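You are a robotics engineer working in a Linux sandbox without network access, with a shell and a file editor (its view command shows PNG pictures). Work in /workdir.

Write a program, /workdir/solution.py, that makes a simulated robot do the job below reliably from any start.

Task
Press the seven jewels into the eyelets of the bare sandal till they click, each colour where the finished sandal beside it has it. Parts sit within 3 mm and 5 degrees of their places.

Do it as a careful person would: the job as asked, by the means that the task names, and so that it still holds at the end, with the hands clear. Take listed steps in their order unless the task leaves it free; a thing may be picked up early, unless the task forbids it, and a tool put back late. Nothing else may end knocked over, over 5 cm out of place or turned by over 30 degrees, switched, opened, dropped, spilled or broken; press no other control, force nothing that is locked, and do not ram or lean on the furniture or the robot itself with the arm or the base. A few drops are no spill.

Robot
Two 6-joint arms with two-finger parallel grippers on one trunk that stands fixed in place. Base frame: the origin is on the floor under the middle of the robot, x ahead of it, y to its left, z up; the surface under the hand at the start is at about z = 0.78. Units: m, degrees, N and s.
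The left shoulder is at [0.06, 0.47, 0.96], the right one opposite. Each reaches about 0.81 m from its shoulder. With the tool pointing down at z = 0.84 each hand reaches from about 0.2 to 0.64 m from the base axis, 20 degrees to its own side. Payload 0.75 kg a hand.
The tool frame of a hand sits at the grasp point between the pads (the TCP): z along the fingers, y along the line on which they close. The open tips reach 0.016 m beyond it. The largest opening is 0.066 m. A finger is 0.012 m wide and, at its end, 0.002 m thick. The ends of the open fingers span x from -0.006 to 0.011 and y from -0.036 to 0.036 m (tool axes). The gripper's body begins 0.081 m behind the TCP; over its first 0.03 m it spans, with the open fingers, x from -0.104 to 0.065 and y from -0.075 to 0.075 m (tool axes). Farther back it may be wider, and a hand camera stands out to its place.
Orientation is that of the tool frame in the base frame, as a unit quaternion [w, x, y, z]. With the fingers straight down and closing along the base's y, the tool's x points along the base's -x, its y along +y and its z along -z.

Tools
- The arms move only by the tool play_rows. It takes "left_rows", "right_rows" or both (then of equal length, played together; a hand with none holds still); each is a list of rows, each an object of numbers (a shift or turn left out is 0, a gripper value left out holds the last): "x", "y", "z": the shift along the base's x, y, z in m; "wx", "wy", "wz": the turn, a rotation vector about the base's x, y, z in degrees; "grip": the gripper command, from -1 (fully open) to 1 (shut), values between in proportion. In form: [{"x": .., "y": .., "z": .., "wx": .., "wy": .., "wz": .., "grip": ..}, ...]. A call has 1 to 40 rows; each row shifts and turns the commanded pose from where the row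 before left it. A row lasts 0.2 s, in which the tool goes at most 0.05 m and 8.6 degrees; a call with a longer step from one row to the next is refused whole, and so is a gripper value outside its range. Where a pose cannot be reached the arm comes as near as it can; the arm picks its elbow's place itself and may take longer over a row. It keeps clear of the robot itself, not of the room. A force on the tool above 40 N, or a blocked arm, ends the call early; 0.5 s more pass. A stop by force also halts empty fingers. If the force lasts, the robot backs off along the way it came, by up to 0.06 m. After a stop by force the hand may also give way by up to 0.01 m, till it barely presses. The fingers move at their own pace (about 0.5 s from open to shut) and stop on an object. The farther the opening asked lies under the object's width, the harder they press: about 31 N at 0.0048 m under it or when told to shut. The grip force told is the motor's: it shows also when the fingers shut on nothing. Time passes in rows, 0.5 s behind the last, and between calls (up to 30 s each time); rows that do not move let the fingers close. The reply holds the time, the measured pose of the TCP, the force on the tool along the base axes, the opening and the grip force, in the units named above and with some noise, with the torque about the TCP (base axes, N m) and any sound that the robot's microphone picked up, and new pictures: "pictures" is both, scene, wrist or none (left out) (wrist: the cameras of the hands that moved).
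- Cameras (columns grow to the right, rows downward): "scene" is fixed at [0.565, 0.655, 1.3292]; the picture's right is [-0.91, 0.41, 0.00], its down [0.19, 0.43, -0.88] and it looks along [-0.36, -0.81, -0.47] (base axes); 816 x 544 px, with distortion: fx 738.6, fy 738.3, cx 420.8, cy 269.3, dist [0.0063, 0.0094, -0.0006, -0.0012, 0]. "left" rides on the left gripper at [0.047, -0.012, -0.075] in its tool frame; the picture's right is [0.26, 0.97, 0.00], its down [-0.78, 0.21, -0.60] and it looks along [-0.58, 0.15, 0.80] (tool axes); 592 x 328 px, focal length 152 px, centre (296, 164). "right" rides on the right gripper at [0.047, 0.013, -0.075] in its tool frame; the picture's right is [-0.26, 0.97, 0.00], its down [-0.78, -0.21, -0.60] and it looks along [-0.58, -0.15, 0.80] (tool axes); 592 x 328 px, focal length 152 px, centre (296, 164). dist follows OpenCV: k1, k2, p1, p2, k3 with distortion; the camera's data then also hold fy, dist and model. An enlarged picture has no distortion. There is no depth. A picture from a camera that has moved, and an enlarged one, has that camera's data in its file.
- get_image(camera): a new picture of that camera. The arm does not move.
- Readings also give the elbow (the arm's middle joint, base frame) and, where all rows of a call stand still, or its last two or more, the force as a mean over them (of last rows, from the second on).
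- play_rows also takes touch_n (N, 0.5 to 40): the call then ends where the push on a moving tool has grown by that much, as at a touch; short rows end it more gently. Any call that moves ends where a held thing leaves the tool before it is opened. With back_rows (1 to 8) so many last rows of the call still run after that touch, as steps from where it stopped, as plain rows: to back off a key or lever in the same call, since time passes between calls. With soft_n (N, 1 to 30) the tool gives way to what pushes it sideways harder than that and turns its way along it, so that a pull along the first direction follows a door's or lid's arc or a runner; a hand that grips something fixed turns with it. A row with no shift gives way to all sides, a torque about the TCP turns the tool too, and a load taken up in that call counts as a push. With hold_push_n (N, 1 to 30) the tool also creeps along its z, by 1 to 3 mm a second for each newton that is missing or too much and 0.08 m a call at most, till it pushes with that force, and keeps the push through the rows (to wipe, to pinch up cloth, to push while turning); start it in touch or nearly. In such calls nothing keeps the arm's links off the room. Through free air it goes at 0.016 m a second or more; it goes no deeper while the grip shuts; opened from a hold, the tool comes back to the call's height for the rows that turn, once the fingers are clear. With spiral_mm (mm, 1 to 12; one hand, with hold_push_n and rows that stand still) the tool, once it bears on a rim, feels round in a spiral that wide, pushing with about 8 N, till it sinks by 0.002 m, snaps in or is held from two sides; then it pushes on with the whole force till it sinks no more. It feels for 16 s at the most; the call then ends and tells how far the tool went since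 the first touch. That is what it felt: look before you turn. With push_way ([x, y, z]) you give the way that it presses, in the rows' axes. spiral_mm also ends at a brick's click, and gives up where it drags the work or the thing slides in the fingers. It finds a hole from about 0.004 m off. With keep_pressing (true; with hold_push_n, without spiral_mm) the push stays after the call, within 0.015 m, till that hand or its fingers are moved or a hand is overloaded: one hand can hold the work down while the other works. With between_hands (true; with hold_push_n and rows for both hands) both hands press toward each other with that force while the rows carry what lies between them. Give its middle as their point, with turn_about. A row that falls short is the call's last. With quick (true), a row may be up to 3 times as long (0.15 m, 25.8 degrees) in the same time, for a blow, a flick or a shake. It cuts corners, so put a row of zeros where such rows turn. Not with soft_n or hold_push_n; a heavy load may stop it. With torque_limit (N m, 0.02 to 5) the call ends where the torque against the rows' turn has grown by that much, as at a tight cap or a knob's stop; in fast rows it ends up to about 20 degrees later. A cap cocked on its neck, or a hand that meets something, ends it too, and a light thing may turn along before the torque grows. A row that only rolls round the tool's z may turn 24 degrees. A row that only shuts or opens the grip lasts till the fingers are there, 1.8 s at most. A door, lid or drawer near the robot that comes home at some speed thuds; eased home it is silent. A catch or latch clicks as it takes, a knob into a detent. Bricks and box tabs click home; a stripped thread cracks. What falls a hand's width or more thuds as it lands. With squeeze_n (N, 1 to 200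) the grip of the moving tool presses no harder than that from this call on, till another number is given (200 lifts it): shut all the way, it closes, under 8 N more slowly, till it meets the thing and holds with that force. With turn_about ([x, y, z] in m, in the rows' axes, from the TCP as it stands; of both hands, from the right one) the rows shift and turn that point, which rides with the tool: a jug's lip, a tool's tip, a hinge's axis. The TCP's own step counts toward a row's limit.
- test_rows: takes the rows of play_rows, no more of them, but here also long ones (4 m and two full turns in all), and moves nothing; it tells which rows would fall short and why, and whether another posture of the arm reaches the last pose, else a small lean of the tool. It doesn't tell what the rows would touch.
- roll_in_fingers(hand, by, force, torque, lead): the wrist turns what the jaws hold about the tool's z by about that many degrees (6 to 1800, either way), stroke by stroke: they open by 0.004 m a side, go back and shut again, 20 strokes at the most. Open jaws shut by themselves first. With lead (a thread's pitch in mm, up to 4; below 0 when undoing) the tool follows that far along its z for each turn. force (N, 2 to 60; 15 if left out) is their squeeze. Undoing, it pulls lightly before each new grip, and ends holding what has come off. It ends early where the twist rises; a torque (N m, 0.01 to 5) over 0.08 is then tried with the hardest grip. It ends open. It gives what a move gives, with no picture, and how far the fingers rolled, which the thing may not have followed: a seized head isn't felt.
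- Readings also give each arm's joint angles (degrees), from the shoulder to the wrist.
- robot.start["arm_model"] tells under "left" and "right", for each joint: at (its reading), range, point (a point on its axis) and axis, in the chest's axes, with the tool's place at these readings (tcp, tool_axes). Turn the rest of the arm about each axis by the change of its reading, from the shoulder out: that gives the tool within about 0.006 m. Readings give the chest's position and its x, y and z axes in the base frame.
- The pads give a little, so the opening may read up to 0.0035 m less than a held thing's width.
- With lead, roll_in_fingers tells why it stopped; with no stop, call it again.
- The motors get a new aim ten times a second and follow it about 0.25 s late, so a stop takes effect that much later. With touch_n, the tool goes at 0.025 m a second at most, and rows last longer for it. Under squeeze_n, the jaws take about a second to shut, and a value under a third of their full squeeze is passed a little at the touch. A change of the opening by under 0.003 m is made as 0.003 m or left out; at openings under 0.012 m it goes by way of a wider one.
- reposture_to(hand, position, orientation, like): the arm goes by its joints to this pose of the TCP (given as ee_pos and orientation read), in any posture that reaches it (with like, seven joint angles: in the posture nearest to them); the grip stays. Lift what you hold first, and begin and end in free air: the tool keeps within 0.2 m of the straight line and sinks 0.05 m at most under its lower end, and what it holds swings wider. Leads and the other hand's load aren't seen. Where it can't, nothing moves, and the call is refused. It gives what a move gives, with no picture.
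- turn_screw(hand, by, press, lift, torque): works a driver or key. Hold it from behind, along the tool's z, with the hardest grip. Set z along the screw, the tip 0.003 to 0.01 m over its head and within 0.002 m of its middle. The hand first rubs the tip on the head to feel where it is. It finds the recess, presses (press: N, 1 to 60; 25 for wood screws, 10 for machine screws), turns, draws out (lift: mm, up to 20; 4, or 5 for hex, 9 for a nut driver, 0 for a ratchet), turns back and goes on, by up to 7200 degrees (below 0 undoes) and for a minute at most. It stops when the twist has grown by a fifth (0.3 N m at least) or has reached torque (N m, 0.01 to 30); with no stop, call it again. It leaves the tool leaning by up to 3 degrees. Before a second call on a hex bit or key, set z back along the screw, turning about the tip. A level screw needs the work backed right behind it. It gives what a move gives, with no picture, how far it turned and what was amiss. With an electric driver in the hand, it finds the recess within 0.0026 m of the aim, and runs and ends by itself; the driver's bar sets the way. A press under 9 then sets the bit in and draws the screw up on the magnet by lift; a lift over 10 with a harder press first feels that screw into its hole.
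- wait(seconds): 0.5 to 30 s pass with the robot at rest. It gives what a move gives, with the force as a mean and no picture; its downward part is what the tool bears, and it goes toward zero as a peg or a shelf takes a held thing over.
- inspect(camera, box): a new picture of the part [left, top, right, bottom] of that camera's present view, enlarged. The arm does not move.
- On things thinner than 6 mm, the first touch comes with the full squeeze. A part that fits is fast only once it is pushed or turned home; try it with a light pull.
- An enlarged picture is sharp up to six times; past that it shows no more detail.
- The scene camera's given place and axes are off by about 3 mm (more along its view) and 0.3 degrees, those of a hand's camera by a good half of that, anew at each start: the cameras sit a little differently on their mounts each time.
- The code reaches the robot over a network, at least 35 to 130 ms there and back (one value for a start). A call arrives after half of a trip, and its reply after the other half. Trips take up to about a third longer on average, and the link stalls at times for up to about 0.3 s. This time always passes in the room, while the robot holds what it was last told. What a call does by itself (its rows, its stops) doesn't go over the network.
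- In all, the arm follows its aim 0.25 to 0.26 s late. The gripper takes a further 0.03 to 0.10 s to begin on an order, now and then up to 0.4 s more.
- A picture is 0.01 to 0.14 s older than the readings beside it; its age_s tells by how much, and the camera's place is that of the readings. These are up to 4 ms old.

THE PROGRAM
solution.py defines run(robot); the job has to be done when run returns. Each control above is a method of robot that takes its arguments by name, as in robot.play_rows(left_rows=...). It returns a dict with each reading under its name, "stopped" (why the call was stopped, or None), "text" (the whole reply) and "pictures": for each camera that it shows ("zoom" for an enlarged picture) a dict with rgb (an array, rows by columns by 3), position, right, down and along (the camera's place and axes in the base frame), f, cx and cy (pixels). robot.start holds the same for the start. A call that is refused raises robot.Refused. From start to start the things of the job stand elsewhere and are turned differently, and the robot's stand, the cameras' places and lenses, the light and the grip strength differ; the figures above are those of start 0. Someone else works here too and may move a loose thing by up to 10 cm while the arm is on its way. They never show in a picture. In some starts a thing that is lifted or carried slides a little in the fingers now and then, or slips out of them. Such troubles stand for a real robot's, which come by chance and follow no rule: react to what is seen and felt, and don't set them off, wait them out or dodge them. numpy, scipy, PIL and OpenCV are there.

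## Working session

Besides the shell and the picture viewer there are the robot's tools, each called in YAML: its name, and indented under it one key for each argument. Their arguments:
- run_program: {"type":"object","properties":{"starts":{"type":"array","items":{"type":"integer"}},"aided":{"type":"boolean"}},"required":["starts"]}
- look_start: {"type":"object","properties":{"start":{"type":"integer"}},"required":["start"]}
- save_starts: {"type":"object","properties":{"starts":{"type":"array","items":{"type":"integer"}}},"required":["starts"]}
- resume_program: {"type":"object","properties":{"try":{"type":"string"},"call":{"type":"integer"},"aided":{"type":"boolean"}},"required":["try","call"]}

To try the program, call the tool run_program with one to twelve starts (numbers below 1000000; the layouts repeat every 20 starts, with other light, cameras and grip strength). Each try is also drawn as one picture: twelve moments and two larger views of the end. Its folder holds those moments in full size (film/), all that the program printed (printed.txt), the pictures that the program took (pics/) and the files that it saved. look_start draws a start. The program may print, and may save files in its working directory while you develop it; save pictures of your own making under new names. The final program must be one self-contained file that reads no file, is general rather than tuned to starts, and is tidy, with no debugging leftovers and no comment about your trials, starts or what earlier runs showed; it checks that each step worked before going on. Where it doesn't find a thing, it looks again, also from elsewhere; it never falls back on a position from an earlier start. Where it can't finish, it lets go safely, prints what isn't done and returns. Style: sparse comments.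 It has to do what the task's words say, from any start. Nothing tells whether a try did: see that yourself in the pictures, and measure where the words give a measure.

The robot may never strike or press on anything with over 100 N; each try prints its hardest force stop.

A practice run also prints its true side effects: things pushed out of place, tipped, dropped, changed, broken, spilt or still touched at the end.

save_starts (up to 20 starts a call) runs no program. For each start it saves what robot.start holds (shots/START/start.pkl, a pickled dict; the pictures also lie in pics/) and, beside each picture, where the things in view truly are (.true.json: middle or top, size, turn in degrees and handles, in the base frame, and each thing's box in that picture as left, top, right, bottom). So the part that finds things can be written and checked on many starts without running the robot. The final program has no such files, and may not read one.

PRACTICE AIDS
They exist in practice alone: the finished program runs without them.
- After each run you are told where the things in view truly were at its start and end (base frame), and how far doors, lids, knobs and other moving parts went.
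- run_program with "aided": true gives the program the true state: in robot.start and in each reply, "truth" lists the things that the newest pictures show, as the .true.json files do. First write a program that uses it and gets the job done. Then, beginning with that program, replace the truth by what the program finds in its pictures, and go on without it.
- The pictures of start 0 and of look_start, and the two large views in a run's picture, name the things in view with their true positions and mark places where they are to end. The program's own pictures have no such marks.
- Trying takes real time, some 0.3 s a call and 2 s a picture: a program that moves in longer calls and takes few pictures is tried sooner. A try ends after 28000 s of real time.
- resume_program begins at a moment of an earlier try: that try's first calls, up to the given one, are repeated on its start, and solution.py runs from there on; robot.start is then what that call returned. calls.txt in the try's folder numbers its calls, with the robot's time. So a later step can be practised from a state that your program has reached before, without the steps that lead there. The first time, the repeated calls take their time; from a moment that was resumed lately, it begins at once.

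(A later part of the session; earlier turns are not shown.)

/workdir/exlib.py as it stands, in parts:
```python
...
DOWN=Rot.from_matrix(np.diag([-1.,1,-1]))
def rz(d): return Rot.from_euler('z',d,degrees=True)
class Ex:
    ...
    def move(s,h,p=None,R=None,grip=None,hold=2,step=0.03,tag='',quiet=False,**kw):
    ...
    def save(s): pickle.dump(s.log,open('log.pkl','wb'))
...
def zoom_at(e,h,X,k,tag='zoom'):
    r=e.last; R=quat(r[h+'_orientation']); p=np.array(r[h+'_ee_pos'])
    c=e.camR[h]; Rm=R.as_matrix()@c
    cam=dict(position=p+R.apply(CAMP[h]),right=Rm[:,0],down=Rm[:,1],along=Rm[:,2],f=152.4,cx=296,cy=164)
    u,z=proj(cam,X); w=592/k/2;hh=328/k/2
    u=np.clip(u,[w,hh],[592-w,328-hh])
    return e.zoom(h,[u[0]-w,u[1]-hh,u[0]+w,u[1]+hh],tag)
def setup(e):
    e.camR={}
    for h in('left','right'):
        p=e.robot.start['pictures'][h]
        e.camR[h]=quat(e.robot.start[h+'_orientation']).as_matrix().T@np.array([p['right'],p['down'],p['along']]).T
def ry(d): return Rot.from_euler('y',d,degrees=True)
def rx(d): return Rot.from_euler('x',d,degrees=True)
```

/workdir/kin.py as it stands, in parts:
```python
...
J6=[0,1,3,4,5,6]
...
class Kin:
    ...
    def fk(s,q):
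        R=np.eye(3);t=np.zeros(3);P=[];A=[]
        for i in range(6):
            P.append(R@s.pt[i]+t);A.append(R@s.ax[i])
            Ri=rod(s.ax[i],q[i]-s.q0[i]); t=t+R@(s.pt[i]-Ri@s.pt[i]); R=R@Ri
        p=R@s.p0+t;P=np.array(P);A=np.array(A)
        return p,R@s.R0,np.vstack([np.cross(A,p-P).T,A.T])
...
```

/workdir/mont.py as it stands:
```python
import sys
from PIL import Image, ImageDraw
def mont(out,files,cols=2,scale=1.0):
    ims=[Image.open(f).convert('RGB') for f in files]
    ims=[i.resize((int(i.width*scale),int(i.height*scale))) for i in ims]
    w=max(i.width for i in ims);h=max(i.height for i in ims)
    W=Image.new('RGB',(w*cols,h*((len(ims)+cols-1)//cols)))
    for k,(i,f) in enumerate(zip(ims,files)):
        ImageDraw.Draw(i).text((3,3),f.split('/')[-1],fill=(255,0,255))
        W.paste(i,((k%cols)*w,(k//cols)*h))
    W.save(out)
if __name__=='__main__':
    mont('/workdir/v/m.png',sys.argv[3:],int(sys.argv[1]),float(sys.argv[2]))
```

View /workdir/v/m.png

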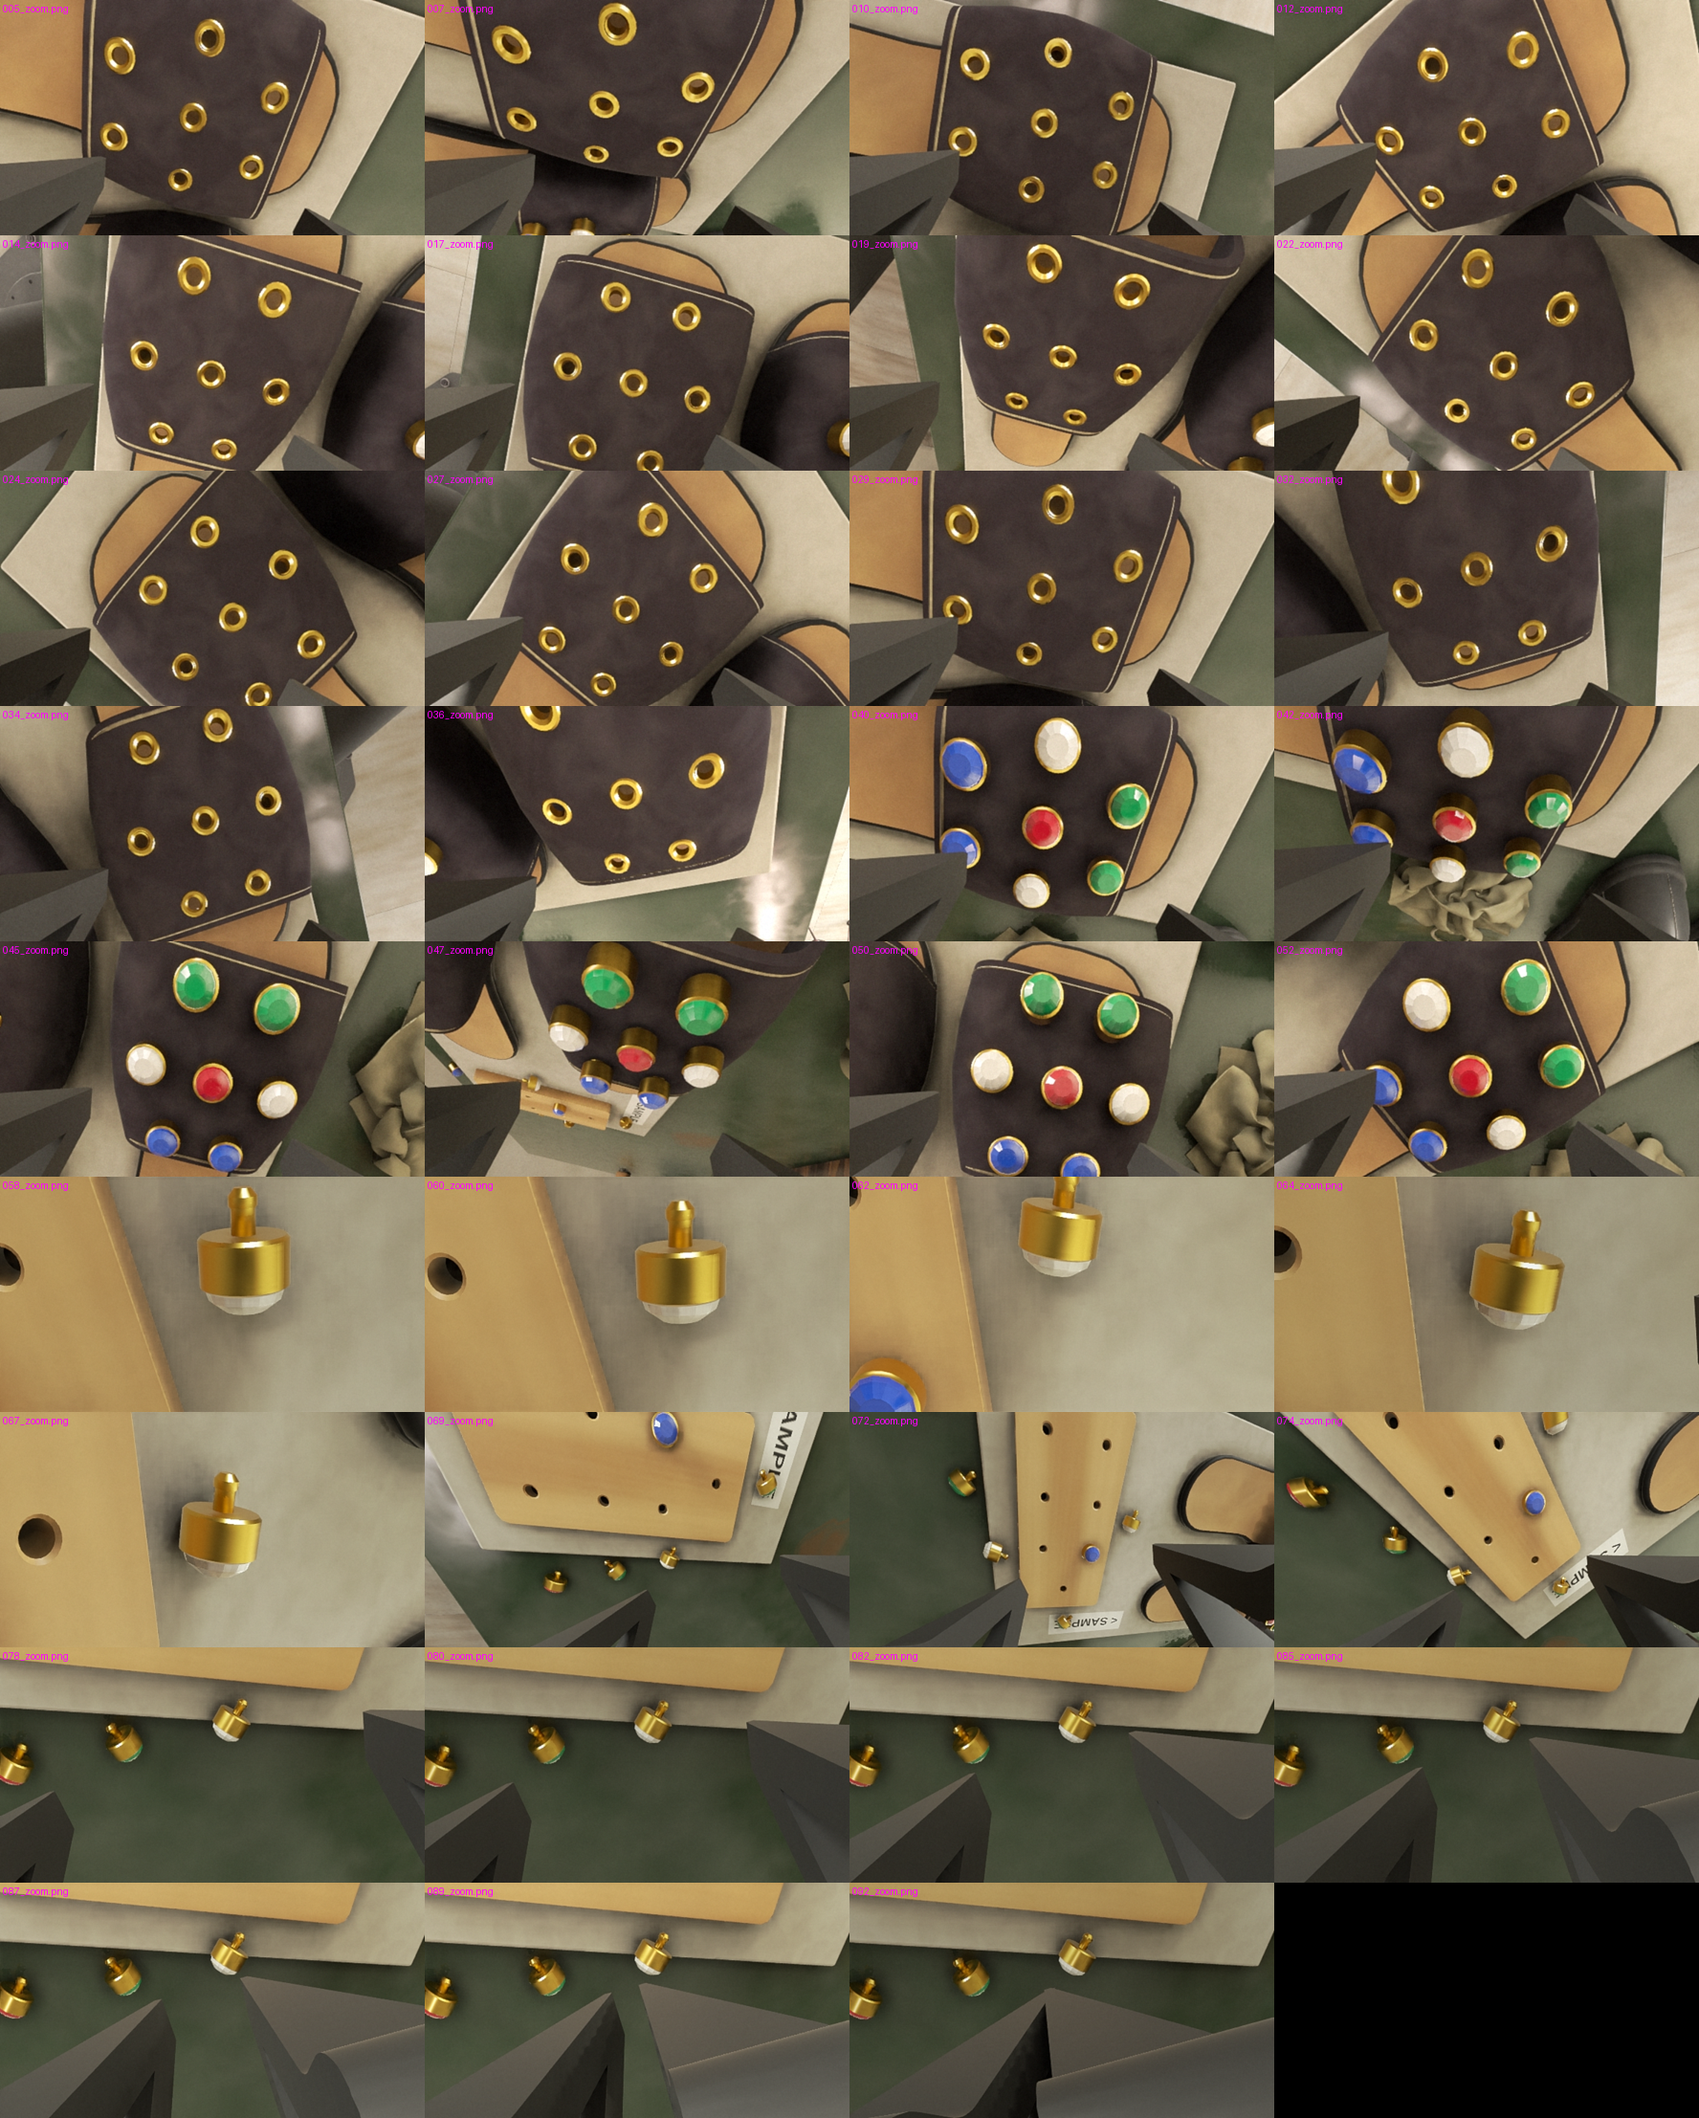

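```bash
cd /workdir; cat > a2.py <<'EOF'
import pickle,sys,cv2
import numpy as np
from scipy.spatial.transform import Rotation as Rot
from scipy.optimize import least_squares
np.set_printoptions(precision=2,suppress=True,linewidth=200)
L=pickle.load(open('runs/004_start0/log.pkl','rb'))
V=[(r['tag'],r['pictures']['zoom']) for r in L if r['tag'].startswith('bare') and 'zoom' in r['pictures']]
S=np.array([0.378,0.223,0.853])
E0=np.array([[0,0,0],[-.027,0,0],[.027,0,0],[-.014,-.028,0],[.014,-.028,0],[-.014,.028,0],[.014,.028,0]])+S
def camR(p): return np.array([p['right'],p['down'],p['along']]).T
def pr(p,X,R=None,t=None):
    R=camR(p) if R is None else R; t=p['position'] if t is None else t
    d=(X-t)@R
    return d[...,:2]/d[...,2:]*p['f']+[p['cx'],p['cy']]
obs=[];ims=[]
for vi,(tag,p) in enumerate(V):
    im=p['rgb'].astype(float)
    y=(im[...,0]+im[...,1])/2
    m=((y>100)|(im[...,0]-im[...,2]>35)).astype(np.uint8)
    cs,_=cv2.findContours(m,cv2.RETR_LIST,cv2.CHAIN_APPROX_NONE)
    es=[]
    for c in cs:
        if len(c)<40: continue
        el=cv2.fitEllipse(c); a=cv2.contourArea(c)
        if a<350 or a>4000 or abs(a/(np.pi/4*el[1][0]*el[1][1])-1)>0.02 or cv2.contourArea(c,True)>0: continue
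        if c[:,0,0].min()==0 or c[:,0,1].min()==0 or c[:,0,1].max()==327: continue
        if a/cv2.contourArea(cv2.convexHull(c))<0.95: continue
        es.append((np.array(el[0]),c[:,0].astype(float)))
    U=pr(p,E0); C=np.array([e[0] for e in es])
    best=None
    for c in C:
        for u in U:
            D=np.linalg.norm((U+c-u)[:,None]-C[None],axis=2); s=np.minimum(D.min(0),40).sum()+0.1*np.linalg.norm(c-u)
            if best is None or s<best[0]: best=(s,D)
    D=best[1]; o=p['rgb'].copy()
    for j,(c,pts) in enumerate(es):
        i=D[:,j].argmin()
        if D[i,j]<40:
            # subpixel edge
            n=(pts-c)/np.linalg.norm(pts-c,axis=1)[:,None]; ts=np.linspace(-3,3,25)
            P=pts[:,None]+n[:,None]*ts[None,:,None]
            v=cv2.remap(y.astype(np.float32),P[...,0].astype(np.float32),P[...,1].astype(np.float32),cv2.INTER_LINEAR)
            g=np.clip(-np.diff(v,axis=1),0,None)**2; tt=(g*((ts[1:]+ts[:-1])/2)).sum(1)/(g.sum(1)+1e-9)
            obs.append((vi,i,(pts+n*tt[:,None])[::3]))
    print(tag,len(es),end='; ')
nv=len(V)
def unpack(x):
    E=E0+x[:21].reshape(7,3)*1e-3; N=np.c_[x[21:35].reshape(7,2),np.ones(7)]; N/=np.linalg.norm(N,axis=1)[:,None]
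    return E,N,x[35]*1e-3,x[36:].reshape(nv,6)
def res(x):
    E,N,r,C=unpack(x); out=[]
    Rs=[Rot.from_rotvec(np.radians(C[v,3:])).as_matrix()@camR(V[v][1]) for v in range(nv)]
    for vi,i,pts in obs:
        p=V[vi][1]; t=p['position']+C[vi,:3]*1e-3
        d=np.c_[(pts+0.5-[p['cx'],p['cy']])/p['f'],np.ones(len(pts))]@Rs[vi].T
        s=((E[i]-t)@N[i])/(d@N[i]); X=t+d*s[:,None]
        out.append((np.linalg.norm(X-E[i],axis=1)-r)/1e-4)
    out.append(C[:,:3].ravel()/3); out.append(C[:,3:].ravel()/2)
    out.append((E[0]-S)*1e4)
    return np.concatenate(out)
x=np.r_[np.zeros(35),5.5,np.zeros(nv*6)]
s=least_squares(res,x,loss='soft_l1',max_nfev=40); E,N,r,C=unpack(s.x)
print(np.std(s.fun),r*1000); print(np.c_[(E-S)*1000,np.degrees(N[:,:2])])
for v in range(nv): print(V[v][0],C[v])
EOF
time python3 a2.py
```

```text
bare 0 0 7; bare 0 -30 7; bare 0 25 7; bare -45 0 6; bare -90 0 7; bare -90 25 6; bare -90 -25 7; bare -150 0 7; bare -150 25 6; bare -60 10 7; bare 0 0 6; bare 60 0 5; bare 60 25 7; bare 60 -25 5; 2.8502784664323957 4.340862731715143
[[ -0.06  -0.03  14.62  -4.95  -1.23]
 [-21.5   -0.38  13.13  -5.28   1.01]
 [ 21.54   0.43  15.14  -0.01   2.18]
 [-11.07 -24.02  14.95  -3.62  -0.88]
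 [ 11.83 -23.6   16.04  -5.12  -1.71]
 [-11.97  23.56  13.29  -3.88  -1.13]
 [ 11.02  24.    14.32  -6.47   0.07]]
bare 0 0 [  5.71   4.1  -13.78   2.55   0.12   0.16]
bare 0 -30 [21.97  7.1  -9.57  3.42 -1.01  1.42]
bare 0 25 [-9.66  4.16 -9.79  1.41 -1.39 -0.1 ]
bare -45 0 [  5.33  -0.63 -11.71   2.32  -0.16   0.11]
bare -90 0 [  1.52  -3.83 -11.42   2.24  -0.56   0.18]
bare -90 25 [  3.31   8.02 -13.31   3.28   0.12   0.82]
bare -90 -25 [  1.96 -16.2   -6.32   0.61  -1.51  -0.35]
bare -150 0 [ -5.67  -4.84 -12.96   2.51  -0.97   0.25]
bare -150 25 [  8.46   2.78 -14.54   4.09  -0.46   1.31]
bare -60 10 [  1.52   1.79 -13.06   2.53  -0.55   0.28]
bare 0 0 [  5.78   4.35 -11.96   2.48   0.1    0.18]
bare 60 0 [ -1.51   7.7  -13.35   2.69  -0.95   0.11]
bare 60 25 [ -9.07  -4.41 -10.46   0.94  -1.81  -0.32]
bare 60 -25 [  8.38  20.32 -11.3    2.93   0.44   1.26]
real	0m9.790s
user	0m14.026s
sys	0m0.156s
```

```bash
cd /workdir; python3 - <<'EOF'
s=open('a2.py').read()
s=s.replace("out.append((np.linalg.norm(X-E[i],axis=1)-r)/1e-4)","e=(np.linalg.norm(X-E[i],axis=1)-r)/(s/p['f'])/0.7; out.append(e/(1+e*e/4)**0.25)")
s=s.replace(",loss='soft_l1'","").replace("C[:,:3].ravel()/3","(C[:,:3]-C[:,:3].mean(0)).ravel()/1.5").replace("C[:,3:].ravel()/2","(C[:,3:]-C[:,3:].mean(0)).ravel()/1").replace("out.append((E[0]-S)*1e4)","out.append((E[0]-S)*1e5); out.append([(E[1]-E[2])[1]*1e5,(E[1]-E[2])[2]*1e5,(E[3]+E[4]-E[5]-E[6])[2]*1e5])")
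open('a2.py','w').write(s)
EOF
python3 a2.py
```

```text
bare 0 0 7; bare 0 -30 7; bare 0 25 7; bare -45 0 6; bare -90 0 7; bare -90 25 6; bare -90 -25 7; bare -150 0 7; bare -150 25 6; bare -60 10 7; bare 0 0 6; bare 60 0 5; bare 60 25 7; bare 60 -25 5; 0.7838201708914285 5.750191022504761
[[  0.     0.    -0.    -2.31  -3.11]
 [-28.46   0.09  -0.63  -2.54  -0.99]
 [ 28.6    0.09  -0.63   2.77   0.26]
 [-15.14 -31.52   0.02  -1.19  -2.59]
 [ 15.24 -31.53   0.02  -2.47  -3.5 ]
 [-15.24  31.52   0.04  -1.16  -2.99]
 [ 15.2   31.53  -0.    -3.62  -1.69]]
bare 0 0 [ 4.08 -1.8   5.97  4.41  2.79 -0.94]
bare 0 -30 [4.97 4.55 2.64 5.41 1.64 0.29]
bare 0 25 [ 2.19 -2.09  8.03  3.25  1.51 -1.18]
bare -45 0 [ 4.23 -0.47  7.1   4.26  2.47 -0.98]
bare -90 0 [ 4.74 -0.13  6.98  4.17  2.05 -0.9 ]
bare -90 25 [ 5.48 -1.58  4.49  5.    2.69 -0.28]
bare -90 -25 [ 4.8   0.56  8.77  2.63  1.18 -1.39]
bare -150 0 [ 4.43 -2.48  5.32  4.38  1.67 -0.83]
bare -150 25 [ 6.89 -0.98  4.21  5.92  1.99  0.16]
bare -60 10 [ 3.77 -1.12  6.74  4.35  2.18 -0.82]
bare 0 0 [ 3.98 -1.17  5.54  4.35  2.81 -0.91]
bare 60 0 [ 1.55 -2.74  2.24  4.38  1.95 -0.93]
bare 60 25 [ 2.03 -3.87  8.63  2.77  1.03 -1.39]
bare 60 -25 [ 4.42  1.4  -1.02  4.85  3.2   0.23]
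```

```bash
cd /workdir; cat > a3.py <<'EOF'
import pickle,sys
from kin import *
import numpy as np
from scipy.optimize import least_squares
np.set_printoptions(precision=2,suppress=True,linewidth=200)
L=pickle.load(open(sys.argv[1]+'/log.pkl','rb'))
K=Kin(L[0],'right')
def qm(q): return Rot.from_quat([q[1],q[2],q[3],q[0]]).as_matrix()
E=[];T=[];JJ=[];Q=[]
for r in L[2:]:
    qj=np.radians(np.array(r['right_joint angles'])[J6])
    p,R,J=K.fk(qj)
    pc,Rc=r['cmd']['right']
    E.append(np.r_[pc-r['right_ee_pos'],Rot.from_matrix(Rc@qm(r['right_orientation']).T).as_rotvec()])
    T.append(J.T@np.r_[r.get('right_mean force',r['right_contact_force']),r['right_moment']]);JJ.append(np.linalg.inv(J));Q.append(qj)
E=np.array(E);T=np.array(T);JJ=np.array(JJ)
def ee(x): return np.einsum('nij,nj->ni',JJ,E+x[:6]*1e-3)
def res(x): return np.r_[((ee(x)-T/x[6:12]-x[12:18])*57.3).ravel(),x[:6]*0.01]
s=least_squares(res,np.r_[np.zeros(6),-np.ones(6)*100,np.zeros(6)]);x=s.x
print(x[:6],x[6:12],np.degrees(x[12:]),s.fun[:-6].reshape(-1,6).std(0))
e=np.degrees(ee(x))
print(e.min(0),e.max(0),T.min(0),T.max(0))
for k in range(0,62): print(L[k+2]['tag'],e[k],T[k])
EOF
python3 a3.py runs/003_start0
```

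```text
[-9.91  1.19  1.51 -4.23 15.66  9.91] [-7.51e+01 -2.71e+08 -4.89e+02  3.04e+03 -2.67e+08  4.55e+07] [ 0.72 -0.47 -0.15  0.42  1.17  0.06] [0.12 0.72 0.2  0.05 0.28 0.15]
[ 0.37 -2.15 -1.    0.31  0.69 -0.24] [1.02 0.38 0.76 0.59 1.73 0.29] [-0.37 -2.24 -5.27 -0.22 -4.71 -0.07] [0.33 2.53 4.67 0.18 3.81 0.07]
go [ 0.63  0.19 -0.05  0.41  0.75 -0.1 ] [-0.02 -0.53  0.83  0.1   1.04  0.04]
wait [ 0.64  0.13  0.    0.41  0.76 -0.09] [ 0.04 -0.42  1.18  0.07  1.24  0.03]
wait [ 0.61  0.12 -0.04  0.49  0.9  -0.15] [ 0.02 -0.78  0.16  0.09  0.66  0.04]
wait [ 0.62  0.06  0.    0.41  0.83 -0.11] [ 0.   -0.75 -0.03  0.08  0.46  0.02]
ax0 1 [ 0.55  0.16 -0.27  0.41  1.01 -0.19] [-0.01  0.21  2.39  0.1   1.58  0.07]
ax0 2 [ 0.49  0.18 -0.49  0.49  1.13 -0.17] [0.06 0.66 3.14 0.08 2.   0.04]
ax0 3 [ 0.5   0.33 -0.71  0.4   1.28 -0.12] [0.21 0.86 3.25 0.15 1.91 0.02]
ax0 4 [ 0.48  0.12 -0.41  0.4   1.19 -0.13] [0.29 0.88 3.4  0.18 2.   0.04]
ax0 6 [ 0.51  0.28 -0.62  0.4   1.39 -0.22] [0.01 0.83 3.38 0.05 1.92 0.04]
ax0 8 [ 0.49  0.1  -0.45  0.48  1.33 -0.15] [0.33 0.98 3.51 0.16 2.02 0.02]
ax0 10 [ 0.52  0.15 -0.5   0.48  1.34 -0.24] [ 0.2   0.96  3.5   0.09  1.97 -0.01]
ax0 8 [ 0.67 -0.13 -0.03  0.48  1.14 -0.08] [0.05 0.12 1.32 0.08 0.84 0.02]
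ax0 6 [ 0.87 -0.42  0.4   0.39  0.92  0.15] [-0.03 -0.89 -1.59  0.02 -0.67  0.02]
ax0 4 [ 0.85 -0.66  0.34  0.5   0.8   0.08] [-0.1  -0.76 -2.23 -0.   -1.13 -0.01]
ax0 2 [ 0.83 -0.89  0.24  0.59  0.9   0.01] [-0.13 -0.39 -2.87 -0.14 -1.74 -0.05]
ax0 0 [ 0.98 -1.11  0.2   0.42  0.99  0.24] [ 0.16 -0.51 -3.45 -0.07 -2.14 -0.05]
ax0 -2 [ 0.98 -1.32  0.25  0.43  0.99  0.23] [-0.27 -0.04 -3.59 -0.22 -2.42 -0.03]
ax0 -4 [ 0.92 -1.35  0.31  0.43  0.8   0.17] [ 0.12  0.16 -3.51  0.   -2.42 -0.04]
ax0 -6 [ 0.97 -1.31  0.36  0.52  0.79  0.18] [-0.02 -0.04 -3.66 -0.05 -2.46 -0.02]
ax0 -8 [ 0.97 -1.21  0.17  0.43  0.96  0.22] [-0.2  -0.01 -3.65 -0.14 -2.51 -0.03]
ax0 -10 [ 0.94 -1.2   0.17  0.43  0.95  0.19] [-0.15  0.02 -3.72 -0.08 -2.5   0.01]
ax0 -5 [ 0.67 -0.55 -0.6   0.42  1.39 -0.08] [ 0.06  1.66  1.87 -0.01  0.45  0.01]
ax0 0 [ 0.65  0.06 -0.61  0.5   1.36 -0.12] [0.24 1.22 3.02 0.08 1.47 0.01]
ax1 1 [ 0.75  0.12 -0.52  0.41  1.3   0.01] [-0.01  0.94  3.19 -0.08  1.71 -0.02]
ax1 2 [ 0.85  0.29 -0.63  0.4   1.39  0.12] [-0.02  0.87  3.46 -0.07  1.95 -0.04]
ax1 3 [ 0.93  0.38 -0.77  0.4   1.44  0.2 ] [-0.07  0.76  3.22 -0.07  1.84 -0.03]
ax1 4 [ 0.91  0.25 -0.67  0.4   1.47  0.18] [-0.14  0.75  3.42 -0.12  2.01 -0.02]
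ax1 6 [ 0.88  0.24 -0.57  0.41  1.38  0.14] [ 0.04  0.91  3.45 -0.03  1.95 -0.04]
ax1 8 [ 1.02  0.18 -0.66  0.41  1.52  0.29] [-0.14  0.91  3.46 -0.14  1.96 -0.07]
ax1 10 [ 1.    0.15 -0.57  0.41  1.48  0.27] [-0.13  0.88  3.41 -0.04  1.94  0.02]
ax1 8 [ 0.83 -0.11 -0.13  0.41  1.29  0.09] [-0.16 -0.12  0.66 -0.07  0.48  0.01]
ax1 6 [ 0.68 -0.35  0.22  0.41  1.18 -0.05] [ 0.13 -0.84 -1.76  0.05 -0.95  0.03]
ax1 4 [ 0.58 -0.68  0.45  0.41  0.79 -0.16] [ 0.12 -0.92 -2.54  0.03 -1.32  0.  ]
ax1 2 [ 0.58 -0.9   0.54  0.33  0.69 -0.12] [ 0.27 -0.73 -2.85  0.09 -1.58  0.02]
ax1 0 [ 0.57 -1.04  0.24  0.33  0.97 -0.14] [ 0.13 -0.42 -3.23  0.02 -2.01  0.  ]
ax1 -2 [ 0.58 -1.32  0.35  0.42  0.89 -0.16] [ 0.15  0.1  -3.35  0.04 -2.28  0.  ]
ax1 -4 [ 0.64 -1.33  0.26  0.34  0.91 -0.07] [ 0.07  0.16 -3.53  0.06 -2.42  0.04]
ax1 -6 [ 0.54 -1.22  0.16  0.33  0.9  -0.17] [ 0.13  0.12 -3.62 -0.01 -2.49  0.  ]
ax1 -8 [ 0.59 -1.29  0.21  0.34  0.92 -0.13] [ 0.16  0.08 -3.63  0.06 -2.47  0.03]
ax1 -10 [ 0.62 -1.27  0.35  0.34  0.77 -0.09] [ 0.19 -0.14 -3.74  0.08 -2.47  0.03]
ax1 -5 [ 1.   -0.63 -0.61  0.34  1.24  0.28] [-0.15  1.76  1.48 -0.09  0.24 -0.04]
ax1 0 [ 0.95 -0.01 -0.54  0.32  1.37  0.26] [-0.27  1.09  2.94 -0.09  1.47  0.02]
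ax2 1 [ 0.92 -0.07 -0.53  0.41  1.33  0.18] [-0.03  1.19  2.88 -0.09  1.39 -0.03]
ax2 2 [ 0.95 -0.16 -0.55  0.32  1.35  0.26] [-0.09  1.22  2.6  -0.08  1.16 -0.03]
ax2 3 [ 0.88 -0.24 -0.57  0.41  1.38  0.15] [-0.07  1.15  1.96 -0.09  0.74 -0.07]
ax2 4 [ 0.88 -0.36 -0.51  0.41  1.28  0.14] [-0.06  1.44  2.3  -0.04  0.87 -0.01]
ax2 6 [ 0.89 -0.49 -0.5   0.41  1.39  0.16] [-0.12  1.58  2.32 -0.07  0.85 -0.01]
ax2 8 [ 0.86 -0.61 -0.61  0.41  1.46  0.12] [ 0.1   1.85  2.08  0.02  0.53 -0.03]
ax2 10 [ 0.9  -0.71 -0.68  0.33  1.55  0.2 ] [-0.07  1.8   1.85 -0.06  0.35 -0.01]
ax2 8 [ 0.9  -0.56 -0.48  0.33  1.2   0.2 ] [-0.03  1.42  1.24 -0.04  0.31 -0.02]
ax2 6 [ 0.86 -0.37 -0.34  0.41  0.96  0.12] [-0.01  0.58  0.59 -0.    0.4  -0.02]
ax2 4 [ 0.88 -0.27 -0.08  0.32  1.    0.18] [-0.06 -0.16 -0.23 -0.02  0.11 -0.01]
ax2 2 [ 0.88 -0.12  0.06  0.31  0.87  0.19] [ 0.04 -0.81 -0.79  0.03 -0.03  0.02]
ax2 0 [0.89 0.07 0.07 0.31 1.   0.2 ] [-0.17 -1.38 -1.8  -0.07 -0.54  0.  ]
ax2 -2 [0.84 0.21 0.17 0.39 0.83 0.12] [ 0.   -1.54 -1.15 -0.01  0.02 -0.01]
ax2 -4 [0.82 0.29 0.14 0.48 0.87 0.06] [ 0.02 -1.69 -1.31  0.   -0.04 -0.04]
ax2 -6 [0.86 0.33 0.13 0.39 0.92 0.13] [-0.37 -1.57 -1.15 -0.16  0.02  0.03]
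ax2 -8 [0.82 0.29 0.18 0.39 0.91 0.09] [-0.1  -1.64 -1.2  -0.05  0.04 -0.03]
ax2 -10 [0.83 0.26 0.25 0.4  0.87 0.09] [-0.07 -1.76 -1.3  -0.   -0.01 -0.03]
ax2 -5 [ 0.8  -0.12 -0.17  0.4   1.35  0.07] [-0.02  0.11  0.88 -0.04  0.41 -0.02]
ax2 0 [ 0.77 -0.49 -0.54  0.5   1.36 -0.01] [-0.04  1.28  1.93 -0.03  0.65  0.01]
go [ 0.72  0.18 -0.9   0.36  1.67  0.24] [ 0.06  1.21  3.36  0.03  2.8  -0.  ]
```

```bash
cd /workdir; which gcc g++ cc clang; python3 -c "import torch" ; python3 -c "import sklearn"; python3 -c "import numba"; python3 -c "import matplotlib"; cat > e3.py <<'EOF'
def run(robot):
    e=Ex(robot); setup(e)
    H=np.array([0.38,0.05,0.95])
    RR=rx(45)*rz(-90)*DOWN; RL=rx(-45)*DOWN
    print(RR.as_matrix(),RL.as_matrix())
    e.move('left',H+[0,0.12,0.12],RL,grip=0.1)
    r=e.move('right',H+RR.apply([0,0,-0.012]),RR,grip=0.5)
    print(r['right_joint angles'],r['left_joint angles'],r['text'][-300:])
    e.move('left',H+RL.apply([0,0,-0.06]),RL,pictures='both')
    zoom_at(e,'left',H,2)
    r=e.move('left',H+RL.apply([0,0,-0.04]),RL,pictures='both')
    zoom_at(e,'left',H,3)
    zoom_at(e,'right',H,3)
    print(r['right_joint angles'],r['left_joint angles'])
    d=RL.apply([0,0,0.005])
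    t=robot.test_rows(left_rows=[dict(x=d[0],y=d[1],z=d[2])]*10); print(t['text'])
    print({k:v for k,v in t.items() if k!='text'})
    e.move('left',H+[0,0.12,0.12],RL,grip=-1)
    # side view of right fingers
    for yaw in(-90,-45,0):
        R2=rx(80)*rz(yaw)*DOWN
        e.move('right',H+[0,0,-0.02],R2,grip=0.3)
        e.move('left',H+[-0.0,0.03,0.07],rx(-20)*rz(-90)*ry(10)*DOWN)
        zoom_at(e,'left',H+[0,-0.005,-0.02],2.5)
    e.save()
EOF
cat exlib.py e3.py > solution.py
```

```text
which: no gcc in (/usr/local/sbin:/usr/local/bin:/usr/sbin:/usr/bin:/sbin:/bin)
which: no g++ in (/usr/local/sbin:/usr/local/bin:/usr/sbin:/usr/bin:/sbin:/bin)
which: no cc in (/usr/local/sbin:/usr/local/bin:/usr/sbin:/usr/bin:/sbin:/bin)
which: no clang in (/usr/local/sbin:/usr/local/bin:/usr/sbin:/usr/bin:/sbin:/bin)
Traceback (most recent call last):
  File "<string>", line 1, in <module>
    import torch
ModuleNotFoundError: No module named 'torch'
Traceback (most recent call last):
  File "<string>", line 1, in <module>
    import sklearn
ModuleNotFoundError: No module named 'sklearn'
Traceback (most recent call last):
  File "<string>", line 1, in <module>
    import numba
ModuleNotFoundError: No module named 'numba'
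Traceback (most recent call last):
  File "<string>", line 1, in <module>
    import matplotlib
ModuleNotFoundError: No module named 'matplotlib'
```

run_program:
  starts: [14]

```text
start 14: the program ran to its end; ended at 23 s after 18 calls; force stops 0; side effects: none; picture: runs/005_start14/film.png
truly, at the start (base frame, m): red jewel middle [0.371, -0.135, 0.788], turned 78.0 degrees; white jewel middle [0.31, 0.007, 0.807], turned -90.0 degrees; white jewel middle [0.39, -0.037, 0.807], turned -90.0 degrees; green jewel middle [0.335, -0.108, 0.788], turned 54.0 degrees; green jewel middle [0.415, -0.099, 0.788], turned -70.0 degrees; blue jewel middle [0.35, 0.007, 0.807], turned -90.0 degrees; blue jewel middle [0.39, 0.007, 0.807], turned -90.0 degrees; bare sandal middle [0.328, 0.22, 0.822], turned 90.0 degrees; sandal board middle [0.39, 0.15, 0.792], turned -90.0 degrees; finished sandal middle [0.452, 0.22, 0.829], turned 90.0 degrees; middle bench drawer middle [0.406, 0.17, 0.662], slid to 0.0 (shut 0.0, open 0.33); olive duster middle [0.606, 0.284, 0.793], its own corners [[0.668, 0.346, 0.781], [0.549, 0.325, 0.782], [0.549, 0.255, 0.782], [0.67, 0.249, 0.782]], 36% lying open
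truly, at the end (base frame, m): red jewel middle [0.371, -0.135, 0.788], turned 78.0 degrees; white jewel middle [0.31, 0.007, 0.807], turned -90.0 degrees; white jewel middle [0.39, -0.037, 0.807], turned -90.0 degrees; green jewel middle [0.335, -0.108, 0.788], turned 54.0 degrees; green jewel middle [0.415, -0.099, 0.788], turned -70.0 degrees; blue jewel middle [0.35, 0.007, 0.807], turned -90.0 degrees; blue jewel middle [0.39, 0.007, 0.807], turned -90.0 degrees; sandal board middle [0.39, 0.15, 0.792], turned -90.0 degrees; bare sandal middle [0.328, 0.22, 0.822], turned 90.0 degrees; finished sandal middle [0.452, 0.22, 0.829], turned 90.0 degrees; olive duster middle [0.606, 0.284, 0.793], its own corners [[0.668, 0.346, 0.781], [0.549, 0.325, 0.782], [0.549, 0.255, 0.782], [0.67, 0.249, 0.782]], 36% lying open; left small cupboard door middle [0.774, 0.009, 1.002], turned to 0.0 degrees (shut 0.0, open 112.0)
truly, parts that move: middle bench drawer slides from 0 (shut) to 330 (open) mm: 0 at the start, 0 to 0 on the way, 0 at the end; left small cupboard door turns from 0 (shut) to 112 (open) degrees: 0 at the start, 0 to 0 on the way, 0 at the end
[[-0.      1.      0.    ]
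 [ 0.7071  0.      0.7071]
 [ 0.7071  0.     -0.7071]] [[-1.      0.      0.    ]
 [ 0.      0.7071 -0.7071]
 [-0.     -0.7071 -0.7071]]
 left err [ 2.2 -2.  -5.3] [0.1 1.2 0.4] [10.7, -5.2, 1.6] 0.03 None
 right err [ 1.3 -2.5  3.6] [-1.2 -0.3 -0.5] [1.3, 1.4, 4.1] 0.016 None
[49.3, 29.9, 0.0, 76.4, 39.3, 44.5, 118.1] [26.4, 1.2, 0.0, 98.9, 44.7, 64.9, 12.9] 0.016
right_finger_force: 0.0
right_joint angles: [49.3, 29.9, 0.0, 76.4, 39.3, 44.5, 118.1]
right_elbow: [0.191, -0.3171, 1.1901]
right joints allow a turn about the tool's z of: [50.0, -290.0]
chest position: [-0.0001, 0.0001, 0.9599]
chest axes: [[1.0, 0.0, 0.0], [0.0, 1.0, 0.0], [0.0, 0.0, 1.0]]
 left err [ 0.   3.7 -0.9] [-0.1  0.5  0.5] [-4.0, 2.5, 1.5] 0.03 None
 left err [-1.2  4.3 -2. ] [-0.   0.6  0.6] [-4.9, 4.1, 0.5] 0.03 None
[49.3, 30.0, 0.0, 76.4, 39.3, 44.5, 118.1] [37.6, 13.5, 0.0, 100.1, 49.7, 47.3, 9.6]
every row is in reach
{'stopped': None, 'every row is in reach': '', 'pictures': {}}
 left err [ 1.5 -0.2 -9.3] [0.1 1.2 0.5] [0.4, -0.5, -6.1] 0.0659 None
 right err [-1.5 -0.4  3. ] [-1.1  0.1 -1. ] [1.4, 1.8, 3.9] 0.023 None
 left err [-1.1 -0.9 -1.4] [0.1 2.1 0.1] [-9.4, 10.7, -5.3] 0.0659 None
 right err [-1.5 -0.6  0.6] [-0.5  0.7 -1. ] [-3.0, -1.9, 3.8] 0.023 None
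 left err [-0.8 -1.1 -1.1] [0.1 2.  0.1] [-8.0, 8.5, -3.7] 0.0659 None
 right err [-2.2 -1.6 -1.5] [ 0.   0.7 -0.5] [-5.5, -4.0, 4.1] 0.023 None
 left err [-0.6 -1.3 -0.9] [0.1 2.  0.1] [-5.5, 6.5, -2.6] 0.0659 None
```

```bash
cd /workdir; cd $(ls -d runs/* | tail -1)/pics; ls; python3 /workdir/mont.py 2 1 $(ls *zoom.png) $(ls *scene.png | tail -1)
```

```text
000_left.json
000_left.png
000_right.json
000_right.png
000_scene.json
000_scene.png
004_left.json
004_left.png
004_scene.json
004_scene.png
005_zoom.json
005_zoom.png
006_left.json
006_left.png
006_scene.json
006_scene.png
007_zoom.json
007_zoom.png
008_zoom.json
008_zoom.png
014_zoom.json
014_zoom.png
017_zoom.json
017_zoom.png
021_zoom.json
021_zoom.png
```

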